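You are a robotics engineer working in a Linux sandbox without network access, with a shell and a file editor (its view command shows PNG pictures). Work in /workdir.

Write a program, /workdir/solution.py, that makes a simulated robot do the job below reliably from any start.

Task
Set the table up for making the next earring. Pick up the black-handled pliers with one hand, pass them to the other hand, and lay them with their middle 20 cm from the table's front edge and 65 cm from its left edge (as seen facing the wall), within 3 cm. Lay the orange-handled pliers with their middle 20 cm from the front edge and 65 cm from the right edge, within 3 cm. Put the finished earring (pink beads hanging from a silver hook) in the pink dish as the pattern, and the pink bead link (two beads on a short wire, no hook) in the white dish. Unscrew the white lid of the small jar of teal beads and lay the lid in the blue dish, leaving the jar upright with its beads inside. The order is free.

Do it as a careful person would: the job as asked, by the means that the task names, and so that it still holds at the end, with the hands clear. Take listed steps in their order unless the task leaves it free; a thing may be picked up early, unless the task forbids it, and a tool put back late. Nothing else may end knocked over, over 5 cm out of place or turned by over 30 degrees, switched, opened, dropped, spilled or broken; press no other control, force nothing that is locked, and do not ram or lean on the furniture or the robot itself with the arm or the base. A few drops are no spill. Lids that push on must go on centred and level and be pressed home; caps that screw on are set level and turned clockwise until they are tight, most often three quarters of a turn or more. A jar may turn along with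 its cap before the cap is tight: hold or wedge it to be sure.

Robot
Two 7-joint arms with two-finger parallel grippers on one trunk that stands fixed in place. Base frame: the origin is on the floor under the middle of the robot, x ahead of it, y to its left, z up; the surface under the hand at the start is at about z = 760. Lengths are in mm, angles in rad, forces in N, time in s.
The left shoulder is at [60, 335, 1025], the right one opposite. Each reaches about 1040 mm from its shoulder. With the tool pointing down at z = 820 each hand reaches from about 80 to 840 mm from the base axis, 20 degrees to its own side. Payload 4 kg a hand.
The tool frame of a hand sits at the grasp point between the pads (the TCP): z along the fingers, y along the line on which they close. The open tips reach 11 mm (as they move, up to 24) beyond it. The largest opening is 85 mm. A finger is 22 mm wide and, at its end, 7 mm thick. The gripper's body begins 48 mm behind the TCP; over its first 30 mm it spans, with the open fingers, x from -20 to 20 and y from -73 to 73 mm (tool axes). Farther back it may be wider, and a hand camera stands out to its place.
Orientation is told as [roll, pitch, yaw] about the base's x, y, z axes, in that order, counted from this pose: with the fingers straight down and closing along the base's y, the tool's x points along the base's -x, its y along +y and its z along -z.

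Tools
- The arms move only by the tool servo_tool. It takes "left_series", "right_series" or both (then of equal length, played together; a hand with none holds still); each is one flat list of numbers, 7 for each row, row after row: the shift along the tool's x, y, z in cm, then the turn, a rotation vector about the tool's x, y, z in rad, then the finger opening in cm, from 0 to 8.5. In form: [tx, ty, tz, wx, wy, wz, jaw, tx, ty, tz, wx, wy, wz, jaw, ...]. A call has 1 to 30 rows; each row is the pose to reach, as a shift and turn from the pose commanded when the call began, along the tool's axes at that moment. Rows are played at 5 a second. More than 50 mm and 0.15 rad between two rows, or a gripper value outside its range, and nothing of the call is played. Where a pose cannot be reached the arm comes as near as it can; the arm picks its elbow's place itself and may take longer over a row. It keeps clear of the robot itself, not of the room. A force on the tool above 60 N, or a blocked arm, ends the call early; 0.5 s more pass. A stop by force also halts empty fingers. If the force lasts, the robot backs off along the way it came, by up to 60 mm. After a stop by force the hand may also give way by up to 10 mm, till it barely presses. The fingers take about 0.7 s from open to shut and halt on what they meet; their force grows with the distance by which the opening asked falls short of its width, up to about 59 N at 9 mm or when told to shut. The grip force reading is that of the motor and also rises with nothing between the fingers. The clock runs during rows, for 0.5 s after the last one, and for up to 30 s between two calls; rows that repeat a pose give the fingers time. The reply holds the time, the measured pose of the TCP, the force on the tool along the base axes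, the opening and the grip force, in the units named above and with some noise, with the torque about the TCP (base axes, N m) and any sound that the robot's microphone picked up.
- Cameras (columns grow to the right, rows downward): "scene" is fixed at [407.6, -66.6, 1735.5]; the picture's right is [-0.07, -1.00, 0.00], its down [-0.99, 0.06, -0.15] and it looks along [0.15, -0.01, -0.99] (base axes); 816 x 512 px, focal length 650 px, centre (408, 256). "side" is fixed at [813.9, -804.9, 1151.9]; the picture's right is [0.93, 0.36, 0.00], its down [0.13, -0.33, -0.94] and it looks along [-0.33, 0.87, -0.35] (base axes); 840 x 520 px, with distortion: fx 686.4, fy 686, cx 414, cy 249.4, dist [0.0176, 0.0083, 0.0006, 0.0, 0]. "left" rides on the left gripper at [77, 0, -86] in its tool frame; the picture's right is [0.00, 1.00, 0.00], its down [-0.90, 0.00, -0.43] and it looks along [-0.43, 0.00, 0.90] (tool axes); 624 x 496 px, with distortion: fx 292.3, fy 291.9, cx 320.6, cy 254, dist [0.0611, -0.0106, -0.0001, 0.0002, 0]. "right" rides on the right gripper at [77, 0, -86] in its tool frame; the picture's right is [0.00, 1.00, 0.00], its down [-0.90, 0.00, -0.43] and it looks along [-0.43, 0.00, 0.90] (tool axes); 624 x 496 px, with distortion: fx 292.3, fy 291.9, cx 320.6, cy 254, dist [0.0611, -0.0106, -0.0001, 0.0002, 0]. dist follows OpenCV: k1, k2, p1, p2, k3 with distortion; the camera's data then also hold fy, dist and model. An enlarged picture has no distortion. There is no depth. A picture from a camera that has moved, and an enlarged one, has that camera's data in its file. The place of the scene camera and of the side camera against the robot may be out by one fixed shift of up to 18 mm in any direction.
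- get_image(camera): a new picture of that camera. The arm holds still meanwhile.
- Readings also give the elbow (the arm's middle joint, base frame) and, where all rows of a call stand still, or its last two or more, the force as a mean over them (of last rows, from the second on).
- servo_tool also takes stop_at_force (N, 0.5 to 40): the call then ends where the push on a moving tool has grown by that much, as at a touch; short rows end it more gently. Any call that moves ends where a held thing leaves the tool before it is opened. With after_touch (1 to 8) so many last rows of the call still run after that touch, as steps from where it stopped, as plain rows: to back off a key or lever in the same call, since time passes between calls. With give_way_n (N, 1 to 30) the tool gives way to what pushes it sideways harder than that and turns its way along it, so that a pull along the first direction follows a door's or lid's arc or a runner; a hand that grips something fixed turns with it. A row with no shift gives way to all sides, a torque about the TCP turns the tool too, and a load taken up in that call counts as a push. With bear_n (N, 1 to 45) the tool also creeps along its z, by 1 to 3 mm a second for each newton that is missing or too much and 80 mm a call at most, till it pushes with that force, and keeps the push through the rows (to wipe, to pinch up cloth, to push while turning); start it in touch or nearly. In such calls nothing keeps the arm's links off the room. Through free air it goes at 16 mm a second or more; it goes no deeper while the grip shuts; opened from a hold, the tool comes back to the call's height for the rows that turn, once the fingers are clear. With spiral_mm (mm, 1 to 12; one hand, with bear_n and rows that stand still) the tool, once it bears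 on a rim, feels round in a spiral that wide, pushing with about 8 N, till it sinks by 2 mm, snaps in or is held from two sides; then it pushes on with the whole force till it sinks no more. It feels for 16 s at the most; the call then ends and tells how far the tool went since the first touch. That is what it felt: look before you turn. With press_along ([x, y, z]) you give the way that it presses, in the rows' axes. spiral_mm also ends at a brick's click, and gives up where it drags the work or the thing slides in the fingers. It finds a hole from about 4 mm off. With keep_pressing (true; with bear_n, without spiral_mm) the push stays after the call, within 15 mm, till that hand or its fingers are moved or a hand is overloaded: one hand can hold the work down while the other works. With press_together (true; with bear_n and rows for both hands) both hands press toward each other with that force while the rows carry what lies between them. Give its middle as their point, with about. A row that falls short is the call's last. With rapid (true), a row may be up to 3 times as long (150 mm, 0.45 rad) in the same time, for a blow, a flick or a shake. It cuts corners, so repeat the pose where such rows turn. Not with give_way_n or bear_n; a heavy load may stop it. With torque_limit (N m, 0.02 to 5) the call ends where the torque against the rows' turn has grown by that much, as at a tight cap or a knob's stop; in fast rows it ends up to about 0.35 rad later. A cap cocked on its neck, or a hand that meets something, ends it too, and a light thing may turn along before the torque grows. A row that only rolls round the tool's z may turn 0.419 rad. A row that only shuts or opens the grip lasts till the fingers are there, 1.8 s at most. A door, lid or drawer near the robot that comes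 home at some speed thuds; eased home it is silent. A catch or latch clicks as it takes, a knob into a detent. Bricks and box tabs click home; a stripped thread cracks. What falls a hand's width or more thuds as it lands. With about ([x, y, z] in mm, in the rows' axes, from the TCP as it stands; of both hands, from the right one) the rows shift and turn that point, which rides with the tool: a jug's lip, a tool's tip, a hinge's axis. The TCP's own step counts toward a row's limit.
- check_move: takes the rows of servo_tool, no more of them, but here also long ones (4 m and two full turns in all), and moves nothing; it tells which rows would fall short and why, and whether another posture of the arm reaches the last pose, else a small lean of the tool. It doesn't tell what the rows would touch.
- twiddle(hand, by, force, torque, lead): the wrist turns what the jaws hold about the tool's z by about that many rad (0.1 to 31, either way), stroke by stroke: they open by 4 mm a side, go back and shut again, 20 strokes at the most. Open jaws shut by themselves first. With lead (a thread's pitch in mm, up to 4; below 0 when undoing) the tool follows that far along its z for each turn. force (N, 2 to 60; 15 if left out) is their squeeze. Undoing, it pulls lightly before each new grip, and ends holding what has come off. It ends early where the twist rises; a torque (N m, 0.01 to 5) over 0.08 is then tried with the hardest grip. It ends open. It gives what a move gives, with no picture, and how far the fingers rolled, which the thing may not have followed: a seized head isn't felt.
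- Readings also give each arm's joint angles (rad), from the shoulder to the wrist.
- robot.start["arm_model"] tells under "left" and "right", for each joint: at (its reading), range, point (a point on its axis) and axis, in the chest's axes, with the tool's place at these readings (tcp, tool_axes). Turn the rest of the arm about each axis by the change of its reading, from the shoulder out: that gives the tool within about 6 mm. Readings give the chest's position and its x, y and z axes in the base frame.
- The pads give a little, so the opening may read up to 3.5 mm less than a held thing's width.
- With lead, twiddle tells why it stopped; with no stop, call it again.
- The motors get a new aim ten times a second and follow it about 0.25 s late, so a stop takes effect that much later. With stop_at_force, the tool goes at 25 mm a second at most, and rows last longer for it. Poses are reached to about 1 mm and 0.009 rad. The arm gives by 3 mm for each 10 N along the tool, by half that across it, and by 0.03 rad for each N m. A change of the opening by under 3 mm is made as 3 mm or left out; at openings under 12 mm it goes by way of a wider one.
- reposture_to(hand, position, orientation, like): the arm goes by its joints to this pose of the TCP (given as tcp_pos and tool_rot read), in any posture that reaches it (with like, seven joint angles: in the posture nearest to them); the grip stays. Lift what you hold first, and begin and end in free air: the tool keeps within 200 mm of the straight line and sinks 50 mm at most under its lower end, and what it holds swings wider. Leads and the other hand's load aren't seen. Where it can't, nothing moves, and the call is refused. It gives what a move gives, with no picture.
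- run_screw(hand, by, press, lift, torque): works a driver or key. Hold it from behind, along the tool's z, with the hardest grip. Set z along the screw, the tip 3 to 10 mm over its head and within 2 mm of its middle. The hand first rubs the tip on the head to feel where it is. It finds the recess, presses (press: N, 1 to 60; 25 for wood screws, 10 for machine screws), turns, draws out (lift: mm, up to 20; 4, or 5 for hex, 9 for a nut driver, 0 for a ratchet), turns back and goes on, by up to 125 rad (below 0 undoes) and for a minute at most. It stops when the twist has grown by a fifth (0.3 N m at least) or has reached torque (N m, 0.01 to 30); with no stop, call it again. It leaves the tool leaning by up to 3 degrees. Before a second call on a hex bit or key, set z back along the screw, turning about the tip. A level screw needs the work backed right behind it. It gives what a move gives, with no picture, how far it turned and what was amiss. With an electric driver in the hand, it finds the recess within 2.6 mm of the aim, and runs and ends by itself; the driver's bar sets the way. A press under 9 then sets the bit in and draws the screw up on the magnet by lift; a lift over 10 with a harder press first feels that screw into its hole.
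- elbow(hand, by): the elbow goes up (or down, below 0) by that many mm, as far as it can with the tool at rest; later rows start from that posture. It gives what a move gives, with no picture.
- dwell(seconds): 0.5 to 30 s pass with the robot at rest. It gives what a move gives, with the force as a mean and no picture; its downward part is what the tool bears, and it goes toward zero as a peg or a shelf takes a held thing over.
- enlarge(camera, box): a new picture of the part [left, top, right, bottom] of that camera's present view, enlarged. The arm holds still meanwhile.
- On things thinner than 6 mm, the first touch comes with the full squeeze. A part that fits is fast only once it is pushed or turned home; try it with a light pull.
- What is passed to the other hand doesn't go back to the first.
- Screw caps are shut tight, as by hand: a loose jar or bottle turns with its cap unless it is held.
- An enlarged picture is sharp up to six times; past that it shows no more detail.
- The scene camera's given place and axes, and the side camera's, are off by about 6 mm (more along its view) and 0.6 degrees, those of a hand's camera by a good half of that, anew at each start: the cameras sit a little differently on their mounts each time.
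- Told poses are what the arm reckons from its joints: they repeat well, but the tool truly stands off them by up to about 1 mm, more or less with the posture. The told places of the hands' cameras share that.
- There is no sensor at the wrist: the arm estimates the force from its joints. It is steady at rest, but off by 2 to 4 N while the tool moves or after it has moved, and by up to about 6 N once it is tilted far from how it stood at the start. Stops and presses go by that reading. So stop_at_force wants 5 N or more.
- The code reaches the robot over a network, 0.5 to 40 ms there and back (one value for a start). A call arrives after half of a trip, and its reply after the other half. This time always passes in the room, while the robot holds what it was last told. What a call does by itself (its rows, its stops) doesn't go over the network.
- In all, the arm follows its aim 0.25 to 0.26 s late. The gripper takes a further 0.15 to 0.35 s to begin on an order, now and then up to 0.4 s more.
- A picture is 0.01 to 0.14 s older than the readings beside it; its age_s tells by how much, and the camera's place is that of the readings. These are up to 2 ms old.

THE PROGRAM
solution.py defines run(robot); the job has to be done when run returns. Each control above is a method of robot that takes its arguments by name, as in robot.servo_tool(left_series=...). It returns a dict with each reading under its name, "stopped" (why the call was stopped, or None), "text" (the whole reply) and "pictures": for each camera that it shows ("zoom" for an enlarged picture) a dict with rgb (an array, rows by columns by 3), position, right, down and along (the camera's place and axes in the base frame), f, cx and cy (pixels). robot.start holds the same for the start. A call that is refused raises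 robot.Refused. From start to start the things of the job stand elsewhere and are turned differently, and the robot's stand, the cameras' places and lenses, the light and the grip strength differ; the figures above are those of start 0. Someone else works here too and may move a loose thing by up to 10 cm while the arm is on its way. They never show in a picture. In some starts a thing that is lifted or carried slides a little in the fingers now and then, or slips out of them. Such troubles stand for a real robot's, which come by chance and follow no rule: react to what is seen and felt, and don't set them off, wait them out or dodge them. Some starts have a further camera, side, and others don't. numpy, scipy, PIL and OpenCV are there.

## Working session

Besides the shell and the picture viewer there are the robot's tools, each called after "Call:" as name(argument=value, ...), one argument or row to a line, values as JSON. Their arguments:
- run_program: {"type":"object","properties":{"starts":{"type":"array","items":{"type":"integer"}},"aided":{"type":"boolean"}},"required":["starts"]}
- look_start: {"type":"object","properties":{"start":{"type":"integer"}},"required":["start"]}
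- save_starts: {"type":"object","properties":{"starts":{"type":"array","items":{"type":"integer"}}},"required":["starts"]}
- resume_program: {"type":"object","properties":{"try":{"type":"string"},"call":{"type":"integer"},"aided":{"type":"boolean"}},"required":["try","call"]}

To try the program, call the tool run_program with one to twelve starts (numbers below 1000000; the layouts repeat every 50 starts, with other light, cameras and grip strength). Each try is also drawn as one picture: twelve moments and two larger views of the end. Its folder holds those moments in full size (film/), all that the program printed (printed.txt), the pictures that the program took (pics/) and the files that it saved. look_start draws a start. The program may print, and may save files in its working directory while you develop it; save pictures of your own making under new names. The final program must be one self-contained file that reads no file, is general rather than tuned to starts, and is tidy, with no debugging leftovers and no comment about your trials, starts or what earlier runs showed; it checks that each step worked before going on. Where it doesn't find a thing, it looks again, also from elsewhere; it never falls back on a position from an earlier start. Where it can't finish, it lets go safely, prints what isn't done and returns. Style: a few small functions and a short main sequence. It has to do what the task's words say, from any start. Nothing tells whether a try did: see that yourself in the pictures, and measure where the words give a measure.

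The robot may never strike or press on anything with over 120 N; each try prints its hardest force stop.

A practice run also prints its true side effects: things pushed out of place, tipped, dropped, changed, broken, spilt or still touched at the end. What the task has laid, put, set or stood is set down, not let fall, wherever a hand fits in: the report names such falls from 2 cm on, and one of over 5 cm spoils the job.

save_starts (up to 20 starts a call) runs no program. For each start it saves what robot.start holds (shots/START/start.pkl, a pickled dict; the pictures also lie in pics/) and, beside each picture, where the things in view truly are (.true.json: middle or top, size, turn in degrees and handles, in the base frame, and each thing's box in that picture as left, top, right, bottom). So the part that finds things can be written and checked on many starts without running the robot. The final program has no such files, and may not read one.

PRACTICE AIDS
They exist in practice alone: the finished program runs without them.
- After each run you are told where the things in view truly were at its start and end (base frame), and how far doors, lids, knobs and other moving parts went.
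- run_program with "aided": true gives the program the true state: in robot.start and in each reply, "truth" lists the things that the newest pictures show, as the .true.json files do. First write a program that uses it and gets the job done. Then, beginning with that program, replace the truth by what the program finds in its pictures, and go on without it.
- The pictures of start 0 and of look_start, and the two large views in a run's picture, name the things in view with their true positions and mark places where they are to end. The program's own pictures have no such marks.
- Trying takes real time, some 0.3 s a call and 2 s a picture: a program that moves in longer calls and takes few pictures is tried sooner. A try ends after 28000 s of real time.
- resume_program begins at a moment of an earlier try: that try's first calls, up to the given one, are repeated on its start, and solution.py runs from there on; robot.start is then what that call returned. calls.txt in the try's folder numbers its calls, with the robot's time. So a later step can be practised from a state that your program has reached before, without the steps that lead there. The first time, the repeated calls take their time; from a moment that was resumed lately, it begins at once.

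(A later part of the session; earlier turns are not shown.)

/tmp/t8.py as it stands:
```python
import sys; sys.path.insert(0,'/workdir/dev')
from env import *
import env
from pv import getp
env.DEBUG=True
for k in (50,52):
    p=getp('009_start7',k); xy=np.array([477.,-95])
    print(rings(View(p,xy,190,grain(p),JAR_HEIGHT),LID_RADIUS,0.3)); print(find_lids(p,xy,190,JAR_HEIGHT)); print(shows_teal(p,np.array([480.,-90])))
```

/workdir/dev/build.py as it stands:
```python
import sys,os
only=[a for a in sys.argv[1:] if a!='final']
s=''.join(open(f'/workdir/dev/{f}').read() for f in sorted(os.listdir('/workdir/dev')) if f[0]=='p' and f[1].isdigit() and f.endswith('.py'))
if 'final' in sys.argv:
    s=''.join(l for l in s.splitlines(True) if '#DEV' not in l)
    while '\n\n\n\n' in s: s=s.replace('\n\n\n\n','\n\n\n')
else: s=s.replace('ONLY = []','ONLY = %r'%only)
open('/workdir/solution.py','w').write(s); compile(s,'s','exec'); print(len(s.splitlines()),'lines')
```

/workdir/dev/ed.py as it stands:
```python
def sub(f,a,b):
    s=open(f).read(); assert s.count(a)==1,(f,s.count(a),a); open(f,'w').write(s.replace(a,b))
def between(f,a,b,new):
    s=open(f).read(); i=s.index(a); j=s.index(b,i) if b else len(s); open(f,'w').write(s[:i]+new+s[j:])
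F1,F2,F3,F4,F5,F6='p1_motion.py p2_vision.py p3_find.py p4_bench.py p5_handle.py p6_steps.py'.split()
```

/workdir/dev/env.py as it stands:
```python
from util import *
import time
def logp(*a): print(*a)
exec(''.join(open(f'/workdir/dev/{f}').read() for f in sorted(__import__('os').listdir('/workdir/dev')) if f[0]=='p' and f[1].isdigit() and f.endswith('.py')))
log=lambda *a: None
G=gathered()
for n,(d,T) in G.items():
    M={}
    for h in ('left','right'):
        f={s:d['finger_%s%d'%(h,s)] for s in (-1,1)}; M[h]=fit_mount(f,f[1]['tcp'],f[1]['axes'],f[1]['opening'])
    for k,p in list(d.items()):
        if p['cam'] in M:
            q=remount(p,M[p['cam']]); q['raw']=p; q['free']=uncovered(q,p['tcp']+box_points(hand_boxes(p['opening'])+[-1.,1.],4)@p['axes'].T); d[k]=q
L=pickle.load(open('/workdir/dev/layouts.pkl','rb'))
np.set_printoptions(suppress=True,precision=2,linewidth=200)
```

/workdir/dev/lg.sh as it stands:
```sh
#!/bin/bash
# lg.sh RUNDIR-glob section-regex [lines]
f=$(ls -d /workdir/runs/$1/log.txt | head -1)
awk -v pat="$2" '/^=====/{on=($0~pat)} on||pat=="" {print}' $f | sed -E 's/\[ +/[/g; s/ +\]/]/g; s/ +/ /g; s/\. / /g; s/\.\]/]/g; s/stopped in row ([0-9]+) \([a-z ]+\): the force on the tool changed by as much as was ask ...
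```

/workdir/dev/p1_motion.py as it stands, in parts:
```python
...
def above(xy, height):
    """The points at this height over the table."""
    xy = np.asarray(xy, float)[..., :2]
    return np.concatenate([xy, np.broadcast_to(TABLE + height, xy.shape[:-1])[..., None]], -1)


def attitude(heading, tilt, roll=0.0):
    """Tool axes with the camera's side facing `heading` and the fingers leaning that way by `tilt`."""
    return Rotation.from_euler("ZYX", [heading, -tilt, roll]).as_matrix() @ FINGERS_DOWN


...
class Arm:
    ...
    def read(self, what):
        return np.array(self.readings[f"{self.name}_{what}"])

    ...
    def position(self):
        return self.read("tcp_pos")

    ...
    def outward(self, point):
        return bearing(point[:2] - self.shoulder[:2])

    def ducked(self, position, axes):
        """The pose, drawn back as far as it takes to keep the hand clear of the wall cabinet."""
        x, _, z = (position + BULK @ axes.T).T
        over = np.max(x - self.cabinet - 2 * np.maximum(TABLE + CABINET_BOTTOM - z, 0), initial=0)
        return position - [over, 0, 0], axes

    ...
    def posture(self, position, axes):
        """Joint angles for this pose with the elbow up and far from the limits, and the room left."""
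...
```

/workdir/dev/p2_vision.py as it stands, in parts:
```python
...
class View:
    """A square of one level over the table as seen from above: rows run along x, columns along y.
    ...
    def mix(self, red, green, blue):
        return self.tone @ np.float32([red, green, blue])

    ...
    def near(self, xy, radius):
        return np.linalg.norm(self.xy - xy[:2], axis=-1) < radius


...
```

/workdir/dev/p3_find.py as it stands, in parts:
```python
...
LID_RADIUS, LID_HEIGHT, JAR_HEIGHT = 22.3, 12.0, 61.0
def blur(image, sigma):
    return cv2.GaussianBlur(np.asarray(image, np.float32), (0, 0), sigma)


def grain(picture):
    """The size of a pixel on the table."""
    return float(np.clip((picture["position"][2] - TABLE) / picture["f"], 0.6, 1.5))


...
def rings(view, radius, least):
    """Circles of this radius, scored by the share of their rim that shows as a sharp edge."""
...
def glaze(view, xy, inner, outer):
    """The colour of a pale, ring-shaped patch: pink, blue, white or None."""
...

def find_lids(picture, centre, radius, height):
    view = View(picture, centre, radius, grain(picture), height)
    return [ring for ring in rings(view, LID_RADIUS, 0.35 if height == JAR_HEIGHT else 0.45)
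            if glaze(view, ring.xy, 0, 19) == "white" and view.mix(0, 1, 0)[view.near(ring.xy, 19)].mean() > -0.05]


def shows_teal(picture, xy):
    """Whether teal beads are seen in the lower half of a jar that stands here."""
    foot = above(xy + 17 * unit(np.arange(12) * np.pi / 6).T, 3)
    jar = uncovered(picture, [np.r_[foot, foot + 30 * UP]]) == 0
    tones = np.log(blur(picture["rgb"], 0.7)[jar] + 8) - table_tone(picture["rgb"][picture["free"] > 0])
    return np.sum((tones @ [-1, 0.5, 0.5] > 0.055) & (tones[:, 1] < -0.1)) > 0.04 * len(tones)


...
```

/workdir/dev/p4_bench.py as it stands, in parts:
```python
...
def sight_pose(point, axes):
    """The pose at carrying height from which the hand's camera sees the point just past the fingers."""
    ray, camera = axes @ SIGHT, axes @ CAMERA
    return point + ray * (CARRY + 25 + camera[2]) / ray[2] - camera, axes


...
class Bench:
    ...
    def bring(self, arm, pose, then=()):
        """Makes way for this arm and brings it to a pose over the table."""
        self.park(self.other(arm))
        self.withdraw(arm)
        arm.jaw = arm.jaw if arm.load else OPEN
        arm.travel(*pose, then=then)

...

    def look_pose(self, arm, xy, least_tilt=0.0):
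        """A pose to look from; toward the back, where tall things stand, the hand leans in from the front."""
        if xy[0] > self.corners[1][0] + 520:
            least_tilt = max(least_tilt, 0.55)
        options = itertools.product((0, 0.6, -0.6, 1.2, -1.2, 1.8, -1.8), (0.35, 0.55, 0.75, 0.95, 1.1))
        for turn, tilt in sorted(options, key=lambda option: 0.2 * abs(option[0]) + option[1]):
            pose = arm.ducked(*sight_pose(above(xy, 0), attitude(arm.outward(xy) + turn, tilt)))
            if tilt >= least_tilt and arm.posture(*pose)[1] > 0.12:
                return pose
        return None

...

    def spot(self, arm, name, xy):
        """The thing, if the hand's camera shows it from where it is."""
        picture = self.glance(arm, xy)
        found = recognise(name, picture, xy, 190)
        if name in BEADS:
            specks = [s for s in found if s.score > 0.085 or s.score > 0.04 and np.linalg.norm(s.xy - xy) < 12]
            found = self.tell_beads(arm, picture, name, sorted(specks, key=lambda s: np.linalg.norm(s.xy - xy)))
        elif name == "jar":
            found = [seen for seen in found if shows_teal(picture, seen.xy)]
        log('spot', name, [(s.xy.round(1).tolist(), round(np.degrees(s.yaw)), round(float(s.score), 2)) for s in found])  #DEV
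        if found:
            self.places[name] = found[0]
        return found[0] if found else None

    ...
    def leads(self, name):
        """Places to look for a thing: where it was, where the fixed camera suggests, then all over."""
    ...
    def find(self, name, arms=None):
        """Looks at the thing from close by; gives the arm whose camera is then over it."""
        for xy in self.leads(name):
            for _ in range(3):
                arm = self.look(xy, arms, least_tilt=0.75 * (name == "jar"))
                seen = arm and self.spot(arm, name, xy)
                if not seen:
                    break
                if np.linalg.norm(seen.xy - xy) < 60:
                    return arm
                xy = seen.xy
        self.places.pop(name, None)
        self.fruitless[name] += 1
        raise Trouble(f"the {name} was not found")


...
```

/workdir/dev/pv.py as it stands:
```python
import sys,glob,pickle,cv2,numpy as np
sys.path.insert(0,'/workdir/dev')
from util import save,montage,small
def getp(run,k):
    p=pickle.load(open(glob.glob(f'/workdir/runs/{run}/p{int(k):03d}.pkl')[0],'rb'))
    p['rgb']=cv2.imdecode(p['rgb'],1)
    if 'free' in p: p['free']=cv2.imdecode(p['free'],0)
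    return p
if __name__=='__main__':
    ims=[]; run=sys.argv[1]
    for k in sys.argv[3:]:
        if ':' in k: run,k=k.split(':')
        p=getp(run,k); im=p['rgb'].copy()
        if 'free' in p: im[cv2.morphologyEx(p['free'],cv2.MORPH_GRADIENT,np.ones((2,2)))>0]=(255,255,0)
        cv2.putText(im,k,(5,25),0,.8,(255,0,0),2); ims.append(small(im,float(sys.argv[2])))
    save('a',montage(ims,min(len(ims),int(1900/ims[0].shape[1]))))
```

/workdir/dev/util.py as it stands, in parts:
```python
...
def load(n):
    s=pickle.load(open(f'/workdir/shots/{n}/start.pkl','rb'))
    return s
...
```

View /workdir/view/a.png

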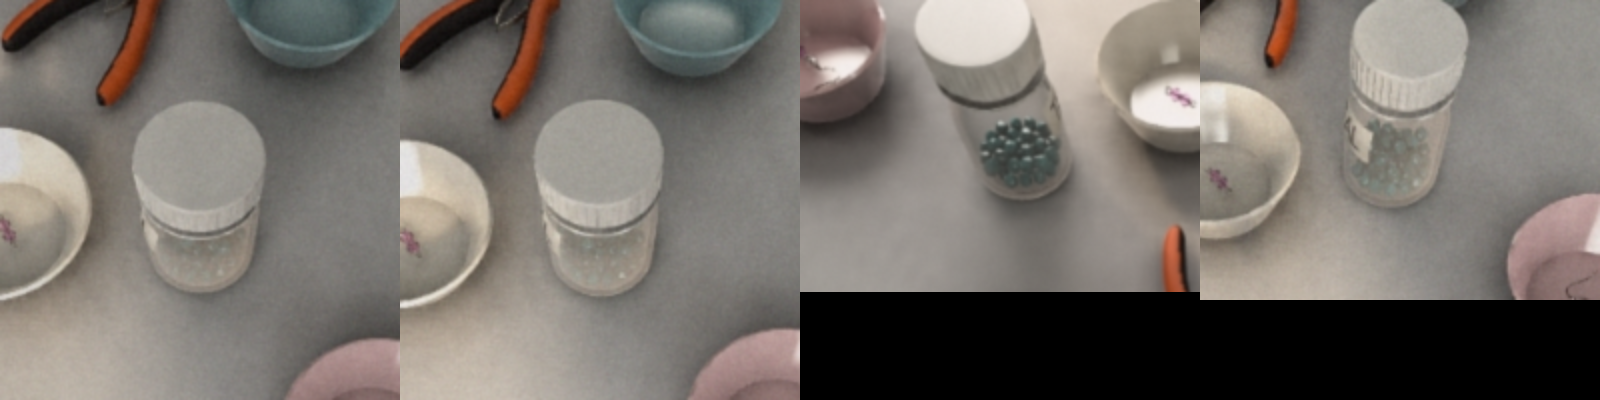

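```bash
cd /workdir/dev; cat > t10.py <<'E'
import re,glob,os
from pv import *
exec(''.join(open(f'/workdir/dev/{f}').read() for f in sorted(os.listdir('/workdir/dev')) if f[0]=='p' and f[1].isdigit() and f.endswith('.py')))
log=lambda *a:None
from collections import defaultdict
R=defaultdict(list)
def stats(v,s):
    m=v.near(s.xy,18)&v.valid
    g=v.mix(.33,.33,.33)
    hp=(blur(g,1.0/v.cell)-blur(g,4/v.cell))[v.near(s.xy,14)]
    return [round(float(x),3) for x in (s.score,v.mix(0,1,0)[v.near(s.xy,19)].mean(),blur(g,1/v.cell)[m].std(),hp.std())]
for r in sorted(glob.glob('/workdir/runs/01[45]_*')):
    run=os.path.basename(r); lines=open(r+'/log.txt').read().splitlines(); k=None; opened=False
    cs=[np.array([float(x) for x in re.findall(r'-?\d+\.\d*',l.split('[')[1].split(']')[0])]) for l in lines if l.startswith('corner')]
    T=np.round((cs[1]+cs[3])/2/50)*50+[400,0]; jar=T+[-170,-240]
    n=0
    for i,l in enumerate(lines):
        if l.startswith('pic'):
            k=int(l.split()[1]); nxt=lines[i+1] if i+1<len(lines) else ''
            if not (nxt.startswith('glance') or nxt.startswith('lid [') or nxt.startswith('stock')) or k>75: continue
            p=getp(run,k)
            if nxt.startswith('lid ['): p['free'][:]=1
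            v=View(p,jar,150,grain(p),JAR_HEIGHT)
            for s in rings(v,LID_RADIUS,0.33):
                if glaze(v,s.xy,0,19)!='white': continue
                d=np.linalg.norm(s.xy-jar); scene=nxt.startswith('stock')
                kind=('open' if opened else 'lid') if d<(32 if scene else 9) else 'other'
                R[kind+('_scene' if scene else '')].append((stats(v,s),run[4:],k,round(d)))
        if l.startswith('lid ['): opened=True
for kind,v in R.items():
    a=np.array([x[0] for x in v]); print(kind,len(v)); print(np.percentile(a,[0,5,25,50,75,95,100],axis=0).T.round(3))
pickle.dump(dict(R),open('/tmp/R.pkl','wb'))
E
python t10.py
```

```text
lid_scene 22
[[0.66 0.67 0.68 0.7  0.71 0.73 0.73]
 [0.18 0.19 0.21 0.22 0.24 0.27 0.28]
 [0.   0.   0.01 0.01 0.01 0.01 0.02]
 [0.   0.   0.   0.   0.   0.01 0.01]]
lid 168
[[ 0.33  0.36  0.47  0.53  0.61  0.69  0.71]
 [-0.09 -0.01  0.07  0.12  0.15  0.2   0.29]
 [ 0.    0.    0.01  0.01  0.01  0.03  0.06]
 [ 0.    0.    0.    0.01  0.01  0.02  0.03]]
other 268
[[ 0.33  0.34  0.4   0.46  0.51  0.57  0.64]
 [-0.39 -0.25 -0.17 -0.12 -0.06  0.06  0.17]
 [ 0.01  0.06  0.08  0.1   0.13  0.22  0.35]
 [ 0.01  0.01  0.03  0.05  0.06  0.07  0.17]]
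open 6
[[ 0.34  0.35  0.38  0.4   0.42  0.42  0.42]
 [-0.38 -0.37 -0.33 -0.25 -0.21 -0.17 -0.15]
 [ 0.06  0.06  0.07  0.13  0.23  0.27  0.28]
 [ 0.02  0.02  0.03  0.07  0.12  0.14  0.14]]
other_scene 53
[[ 0.34  0.34  0.37  0.4   0.42  0.48  0.5 ]
 [-0.34 -0.31 -0.09 -0.05  0.03  0.13  0.21]
 [ 0.02  0.04  0.05  0.07  0.08  0.19  0.24]
 [ 0.01  0.01  0.01  0.03  0.05  0.11  0.13]]
open_scene 7
[[ 0.42  0.43  0.43  0.49  0.53  0.57  0.57]
 [-0.3  -0.3  -0.29 -0.23 -0.21 -0.2  -0.2 ]
 [ 0.18  0.18  0.18  0.2   0.21  0.24  0.26]
 [ 0.08  0.08  0.09  0.09  0.11  0.13  0.14]]
```

```bash
cd /workdir/dev; python - <<'E'
import pickle
R=pickle.load(open('/tmp/R.pkl','rb'))
print('other',[x for x in R['other'] if x[0][2]<0.055])
print('scene',[x for x in R['other_scene'] if x[0][2]<0.055])
print('lid',[x for x in R['lid'] if x[0][2]>0.035])
E
cat > t11.py <<'E'
exec(open('t10.py').read().split('for r in sorted')[0])
out=[]
for r in sorted(glob.glob('/workdir/runs/01[45]_*')):
    run=os.path.basename(r); lines=open(r+'/log.txt').read().splitlines()
    for i,l in enumerate(lines):
        if l.startswith('lid in dish'):
            p=getp(run,lines[i-1].split()[1]); xy=np.array([float(x) for x in re.findall(r'-?\d+\.\d*',lines[i-2])[:2]])
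            v=View(p,xy,45,grain(p),15)
            out+= [stats(v,s) for s in rings(v,LID_RADIUS,0.33)[:1]]
print(len(out)); print(np.percentile(out,[0,5,25,50,75,95,100],axis=0).T.round(3))
E
python t11.py
```

```text
other [([0.413, 0.006, 0.052, 0.008], 'start17', 19, 95), ([0.399, -0.138, 0.052, 0.033], 'start17', 49, 13), ([0.554, -0.133, 0.043, 0.017], 'start2', 49, 168), ([0.401, 0.016, 0.043, 0.015], 'start24', 51, 143), ([0.33, 0.049, 0.024, 0.011], 'start12', 52, 129), ([0.495, -0.024, 0.051, 0.023], 'start13', 49, 164), ([0.375, 0.024, 0.048, 0.018], 'start18', 44, 144), ([0.339, -0.014, 0.033, 0.013], 'start18', 44, 162), ([0.357, -0.003, 0.032, 0.018], 'start20', 61, 14), ([0.504, -0.035, 0.05, 0.023], 'start4', 44, 165), ([0.532, 0.012, 0.054, 0.025], 'start9', 43, 164), ([0.339, 0.015, 0.008, 0.009], 'start9', 43, 131)]
scene [([0.377, 0.079, 0.041, 0.005], 'start1', 9, 125), ([0.372, 0.079, 0.043, 0.01], 'start1', 9, 138), ([0.434, -0.07, 0.053, 0.006], 'start17', 9, 94), ([0.401, 0.002, 0.053, 0.015], 'start23', 9, 73), ([0.393, 0.036, 0.054, 0.02], 'start24', 9, 100), ([0.409, 0.033, 0.052, 0.008], 'start13', 9, 82), ([0.418, 0.028, 0.049, 0.006], 'start15', 9, 87), ([0.431, -0.116, 0.053, 0.035], 'start15', 56, 87), ([0.44, -0.119, 0.054, 0.035], 'start15', 67, 87), ([0.364, 0.058, 0.052, 0.023], 'start3', 9, 108), ([0.402, -0.057, 0.045, 0.007], 'start4', 9, 107), ([0.397, -0.088, 0.047, 0.04], 'start4', 48, 111), ([0.398, -0.1, 0.05, 0.042], 'start4', 59, 105), ([0.376, 0.128, 0.041, 0.014], 'start8', 9, 115), ([0.487, 0.213, 0.016, 0.008], 'start8', 46, 163), ([0.487, 0.211, 0.016, 0.009], 'start8', 57, 163), ([0.449, 0.14, 0.047, 0.005], 'start9', 9, 92)]
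lid [([0.464, -0.033, 0.04, 0.005], 'start12', 52, 2), ([0.554, -0.034, 0.037, 0.011], 'start13', 49, 3), ([0.696, 0.07, 0.055, 0.008], 'start9', 43, 3)]
44
[[ 0.38  0.68  0.72  0.73  0.74  0.76  0.77]
 [-0.45  0.06  0.08  0.13  0.16  0.2   0.2 ]
 [ 0.01  0.01  0.01  0.01  0.01  0.02  0.06]
 [ 0.01  0.01  0.01  0.01  0.01  0.01  0.01]]
```

```bash
cd /workdir/dev; python - <<'E'
from ed import *
between(F3,"def find_lids(","def shows_teal(",'''def find_lids(picture, centre, radius, height):
    """White discs of the lid's size whose top is even and not in deep shade."""
    view = View(picture, centre, radius, grain(picture), height)
    light = blur(view.mix(0.33, 0.33, 0.33), 1 / view.cell)
    tops = [(ring, light[view.near(ring.xy, 18)]) for ring in rings(view, LID_RADIUS, 0.33 if height > 30 else 0.45)]
    return [ring for ring, top in tops if glaze(view, ring.xy, 0, 19) == "white" and top.std() - 0.2 * top.mean() < 0.07]


''')
sub(F4,'''            found = [seen for seen in found if shows_teal(picture, seen.xy)]
''','''            # Glare on the glass can hide the beads, so it also counts where an earlier view put the jar.
            found = [seen for seen in found if shows_teal(picture, seen.xy)
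                     or name in self.places and np.linalg.norm(seen.xy - self.places[name].xy) < 30]
''')
between(F4,"    def look_pose(self","    def spot(self",'''    def look_pose(self, arm, xy, least_tilt, aside):
        """A pose to look from; toward the back, where tall things stand, the hand leans in from the front."""
        if xy[0] > self.corners[1][0] + 520:
            least_tilt, aside = max(least_tilt, 0.55), 0.0
        options = itertools.product((0, 0.6, -0.6, 1.2, -1.2, 1.8, -1.8), (0.35, 0.55, 0.75, 0.95, 1.1))
        for turn, tilt in sorted(options, key=lambda option: 0.2 * abs(option[0] - aside) + option[1]):
            pose = arm.ducked(*sight_pose(above(xy, 0), attitude(arm.outward(xy) + turn, tilt)))
            if tilt >= least_tilt and arm.posture(*pose)[1] > 0.12:
                return pose
        return None

    def look(self, xy, arms=None, least_tilt=0.0, aside=0.0):
        """Brings the handiest camera over a place, if need be turned `aside`; gives its arm."""
        def effort(arm):
            return np.linalg.norm(arm.shoulder[:2] - xy) - 150 * (arm.position[2] < 1020)

        for arm in sorted(arms or self.arms, key=effort):
            pose = self.look_pose(arm, xy, least_tilt, aside)
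            if pose:
                self.bring(arm, pose)
                return arm
        return None

''')
sub(F4,'''        """Looks at the thing from close by; gives the arm whose camera is then over it."""
        for xy in self.leads(name):
            for _ in range(3):
                arm = self.look(xy, arms, least_tilt=0.75 * (name == "jar"))
''','''        """Looks at the thing from close by, in each new search from another side; gives the arm that is over it."""
        for xy in self.leads(name):
            for _ in range(3):
                arm = self.look(xy, arms, 0.75 * (name == "jar"), aside=(0, 0.6, -0.6)[self.fruitless[name] % 3])
''')
E
for r in 015_start12 015_start15; do W=250 ./lg.sh $r "" | sed -E 's/ F \[[^]]*\] T \[[^]]*\]//' | grep -B14 -A6 TROUBLE; echo; done
```

```text
 210.2 right [429 -469.5 1040.2] [-1 0.5 0.2] [-69 25 -0] jaw 85.2 0.0 [2.29 -1.4 -3.06] 
check left left hand would fall short: row 15, 16 (row 15: the arm would meet the other arm; short by 10.0 mm and 0.122 rad; another posture of the arm reaches the last pose)
check left left hand would fall short: row 14, 15, 16, 17, 18, 19 (row 14: joint 6, 7 at its end (1 is at the shoulder); short by 7.0 mm and 0.262 rad; another posture of the arm reaches the last pose)
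detour 1
 211.4 left [561.1 45.8 959.9] [-1.1 0.8 -0.1] [-58 37 0] jaw 10.8 50.9 [-0.91 0.54 1.42] 
check left left hand would fall short: row 9, 10, 11, 12, 13, 14, 15, 16, 17 (row 9: the arm would meet the other arm; short by 15.0 mm and 0.227 rad; another posture of the arm reaches the last pose)
check left left hand would fall short: row 12, 13, 14, 15, 16 (row 12: the arm would meet the other arm; short by 5.0 mm and 0.052 rad; another posture of the arm reaches the last pose)
check left left hand would fall short: row 13, 14, 15, 16, 17, 18, 19 (row 13: joint 6, 7 at its end (1 is at the shoulder); short by 5.0 mm and 0.175 rad; another posture of the arm reaches the last pose)
detour 2
 212.2 left [561.4 45.7 959.8] [0.3 -0.1 -0.2] [-58 37 0] jaw 10.8 51.4 [-0.91 0.54 1.42] 
 215.6 left [520.6 269.7 990.3] [0.6 -0.3 0.3] [-0 11 0] jaw 10.8 51.8 [-0.21 0.94 0.07] 
check left left hand would fall short: row 9, 10, 11, 12, 13, 14, 15, 16, 17 (row 9: the arm would meet the other arm; short by 17.0 mm and 0.122 rad; another posture of the arm reaches the last pose)
check left left hand would fall short: row 7, 8, 9 (row 7: the arm would meet the other arm; short by 15.0 mm and 0.052 rad; another posture of the arm reaches the last pose)
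check left left hand would fall short: row 13, 14, 15, 16 (row 13: joint 6, 7 at its end (1 is at the shoulder); short by 17.0 mm and 0.576 rad; another posture of the arm reaches the last pose)
TROUBLE a pose is out of reach
plan 0.13 left [-39.9 -33.9 -3] [3.74 0.65 10 19] [558.3 72.4] 75
 221.1 left [539.8 141.9 872.4] [-0.1 -1.4 -0.6] [-71 38 -0] jaw 10.8 51.2 [-0.71 0.46 1.8] 
pic 42
glance left [558 72] []
plan 0.04 left [-39.9 -33.9 -3] [3.74 0.65 10 19] [558.3 72.4] 75
 224.0 left [578.2 31.2 870.7] [-0.6 0.5 -0.3] [-71 37 0] jaw 10.8 51.3 [-0.66 0.43 1.55] 

check left left hand would fall short: row 11, 12, 13, 14, 15, 16, 17, 18 (row 11: the arm would meet the other arm; short by 14.0 mm and 0.244 rad; another posture of the arm reaches the last pose)
detour 1
 318.8 left [559 -25.7 959.9] [0 0.2 -0.1] [-105 34 -0] jaw 44.5 54.1 [-2.67 -1.15 -2.11] 
check left left hand would fall short: row 8, 9, 10, 11, 12, 13, 14, 15, 16, 17, 18, 19 (row 8: the arm would meet the other arm; short by 78.0 mm and 0.297 rad; another posture of the arm reaches the last pose)
check left left hand would fall short: row 9, 10, 11, 12, 13, 14, 15, 16, 17, 18, 19 (row 9: joint 5, 7 at its end (1 is at the shoulder); short by 13.0 mm and 0.105 rad; another posture of the arm reaches the last pose)
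check left left hand would fall short: row 7, 8, 9, 10, 11, 12, 13, 14, 15, 16, 17, 18, 19 (row 7: joint 5, 6 at its end (1 is at the shoulder); short by 13.0 mm and 0.227 rad; another posture of the arm reaches the last pose)
detour 2
 319.6 left [559.1 -25.7 959.8] [0.1 0 -0.2] [-105 34 -0] jaw 44.5 54.2 [-2.67 -1.15 -2.11] 
 324.6 left [786.4 24.5 1165] [-0.7 1 0.6] [175 -70 28] jaw 44.5 54.2 [-1.26 -0.16 -1.49] 
 329.7 left [564.9 124.4 1020.8] [-0.1 0.4 0.8] [22 7 -29] jaw 44.5 54.5 [-0.13 0.75 -0.55] 
 331.6 left [519.8 269.7 990.2] [-0.2 -0.3 0.2] [0 12 -0] jaw 44.5 54.2 [0.26 0.95 -0.37] 
check left left hand would fall short: row 7, 8, 9, 10, 11, 12, 13, 14, 15 (row 7: the arm would meet the other arm; short by 18.0 mm and 0.035 rad; another posture of the arm reaches the last pose)
check left left hand would fall short: row 10 (row 10: the arm would meet the other arm; short by 14.0 mm and 0.0 rad; another posture of the arm reaches the last pose)
check left left hand would fall short: row 13, 14, 15, 16, 17, 18 (row 13: the arm would meet the other arm; short by 24.0 mm and 0.489 rad; another posture of the arm reaches the last pose)
TROUBLE a pose is out of reach
plan 0.10 left [-2 0 3] [0 0.6 45 54] [561.7 90.2] -60
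 336.0 left [501.8 192.7 870] [-0.6 -0.3 0] [-60 34 0] jaw 44.5 53.9 [0.42 0.24 0.63] 
pic 47
glance left [562 90] [('blue dish', [444.5, 31.6], 0.66)]
plan 0.03 left [-2 0 3] [0 0.6 45 54] [561.7 90.2] -60
 339.1 left [559.1 94.3 871.8] [-0 -0.4 -0.4] [-60 34 -0] jaw 44.5 54.4 [0.38 0.27 0.49] 
```

```bash
cd /workdir/dev; ls ../runs/015_start15/film ../runs/015_start12/film | tr '\n' ' '; W=200 ./lg.sh 015_start15 "unscrew" | sed -E 's/ F \[[^]]*\] T \[[^]]*\]//' | grep -B16 "^detour 1" | head -24 | cut -c1-170; W=200 ./lg.sh 015_start12 "black" | sed -E 's/ F \[[^]]*\] T \[[^]]*\]//' | grep -B12 "^detour 1" | head -14 | cut -c1-170
```

```text
../runs/015_start12/film: 00_0s.png 01_25s.png 02_41s.png 03_71s.png 04_95s.png 05_123s.png 06_154s.png 07_196s.png 08_251s.png 09_316s.png 10_393s.png 11_422s.png  ../runs/015_start15/film: 00_0s.png 01_24s.png 02_45s.png 03_67s.png 04_96s.png 05_121s.png 06_149s.png 07_189s.png 08_244s.png 09_305s.png 10_385s.png 11_424s.png  289.8 left [535.8 -137.5 836.6] [0.1 1.2 0.3] [-134 34 0] jaw 44.5 54.8 [-2.59 -1.42 -1.63] 
 292.9 left [531.4 -136.7 836.8] [0.4 -0.5 0.2] [-77 34 1] jaw 44.5 54.1 [-2.6 -0.37 -2.81] 
 295.3 left [531.2 -135.7 841] [-0.2 1 -9.8] [-77 34 1] jaw 44.5 54.7 [-2.6 -0.38 -2.82] TOUCH 10 
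 297.6 left [531.1 -137.1 841.9] [-0.1 -1.4 0.9] [-77 34 0] jaw 57.2 0.2 [-2.6 -0.38 -2.81] 
 300.1 left [536.6 -137.1 836.9] [0.2 0.7 -0.5] [-134 35 0] jaw 57.2 0.0 [-2.58 -1.44 -1.62] 
 302.1 left [536.4 -137.1 837.1] [-0.2 0 0.2] [-134 34 -0] jaw 44.5 54.2 [-2.58 -1.45 -1.62] 
 304.5 left [532 -135.4 837.8] [0.4 0.4 0.7] [-76 34 0] jaw 44.5 54.2 [-2.59 -0.36 -2.82] 
 307.2 left [532.2 -135.9 850.9] [0.2 -0.5 -0.9] [-76 35 -0] jaw 44.5 54.4 [-2.6 -0.4 -2.82] 
 308.3 left [527.8 -119.5 896.5] [-0.4 -0.2 0.9] [-76 35 -0] jaw 44.5 54.4 [-2.64 -0.48 -2.79] 
 309.9 left [559 -25.7 918.1] [-0.3 0.5 -0.9] [-105 34 -0] jaw 44.5 54.2 [-2.66 -1.06 -2.09] 
plan 0.85 left [-2 0 3] [0 0.6 45 57] [441.3 31.7] 15
 311.5 right [527.7 -154.6 797.2] [0 0 0] [74 55 1] jaw 58.3 0.1 [1.42 -1.62 -0.34] 
 312.8 right [527.1 -154.7 870.8] [-0.6 -0.1 0.8] [74 55 1] jaw 58.3 0.1 [1.53 -1.62 -0.47] 
 317.9 right [430.1 -469.4 1039.2] [0.1 0.6 -0.8] [-69 25 -0] jaw 85.1 0.1 [2.29 -1.39 -3.06] 
check left left hand would fall short: row 9, 10, 11, 12, 13, 14, 15, 16, 17, 18, 19 (row 9: joint 5, 7 at its end (1 is at the shoulder); short by 12.0 mm and 0.105 rad;
check left left hand would fall short: row 11, 12, 13, 14, 15, 16, 17, 18 (row 11: the arm would meet the other arm; short by 14.0 mm and 0.244 rad; another posture of th
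detour 1
 194.2 left [493.6 142.6 955.1] [-0.6 -0.4 0.1] [-56 37 -0] jaw 84.8 0.1 [-1.03 0.56 1.72] 
pic 41
in hand [2 1.7] -1.7 0.9035875063932787
 195.8 left [555.3 56.7 908.6] [0.8 0.1 0.2] [-58 37 0] jaw 32.0 0.1 [-1.08 0.41 1.67] 
 198.7 left [561.1 44.9 868.4] [-0.7 -0.2 0.4] [-58 37 0] jaw 32.0 0.1 [-1.23 0.31 1.85] 
 200.6 left [561.3 44.7 868.7] [0.2 -0.2 0.3] [-58 37 -0] jaw 10.8 51.5 [-1.23 0.31 1.84] 
 202.2 right [484.9 5.3 869.5] [-0.3 0 -0.2] [81 43 -0] jaw 25.6 0.2 [1.56 -1.07 -0.79] 
 203.5 right [476.5 -42.1 920.8] [-0.5 -0.2 0.2] [81 43 -0] jaw 25.6 0.1 [1.74 -1.11 -0.86] 
plan 0.27 left [-39.9 -33.9 -3] [3.74 0.65 10 19] [472.6 131] -165
 210.2 right [429 -469.5 1040.2] [-1 0.5 0.2] [-69 25 -0] jaw 85.2 0.0 [2.29 -1.4 -3.06] 
check left left hand would fall short: row 15, 16 (row 15: the arm would meet the other arm; short by 10.0 mm and 0.122 rad; another posture of the arm reaches the last p
check left left hand would fall short: row 14, 15, 16, 17, 18, 19 (row 14: joint 6, 7 at its end (1 is at the shoulder); short by 7.0 mm and 0.262 rad; another posture of
detour 1
```

```bash
cd /workdir/dev; python t8.py | awk '/^01[45]/' | cut -c1-170 | head -12; sed -i 's/01\[34\]_/015_start20/; s/015_start20\*/015_start20/' t8.py; python t8.py | cut -c1-700; python build.py
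```

```text
014_start0 [([-4, 20], 0.59, True)] [([0, 0], 0.6, True)]
014_start1 [([2, 9], 0.69, True)] [([1, 0], 0.69, True)]
014_start14 [([4, 2], 0.64, True)] [([0, 0], 0.66, True)]
014_start16 [([-7, 2], 0.65, True)] [([-1, 0], 0.63, True)] []
014_start17 [([7, -8], 0.57, True)] [([-1, 1], 0.6, True)]
014_start19 [([8, 9], 0.51, True)] [([-1, 0], 0.51, True)]
014_start2 [([-3, -15], 0.69, True)] [([1, 0], 0.69, True)]
014_start23 [([19, -11], 0.63, True)] [([0, 0], 0.65, True)]
014_start24 [([2, 1], 0.52, True)] [([0, 0], 0.53, True)]
014_start7 [([3, 7], 0.7, True)] [([-1, -1], 0.69, True)]
015_start20 [([-1, -15], 0.53, False)] [([-1, -15], 0.54, False)] [([-139, 141], 0.33, False)] [([-160, 64], 0.54, False), ([-39, -114], 0.47, False)] [] [] [] [([49, -132], 0.43, True)] [([-2, 3], 0.52, False)] [] [] [] [] [] [([44, 77], 0.35, True), ([47, 92], 0.35, True)] [([5, 14], 0.53, True)] [([-42, -93], 0.57, False), ([-162, 92], 0.37, False), ([-158, 81], 0.33, False)] [] [([-127, 16], 0.58, False)] [] [([-103, -95], 0.37, False)] [([-53, -18], 0.56, False)] [] [] [] [] [] [] [([-1, -15], 0.52, False)] [] [([-160, 64], 0.54, False), ([-39, -115], 0.46, False)] [] [] [] [([48, -131], 0.46, True)] [([-2, 2], 0.52, False)] [] [] [] [] [] [([47, 92], 0.38, True), ([43, 77], 0.35, True)
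1358 lines
```

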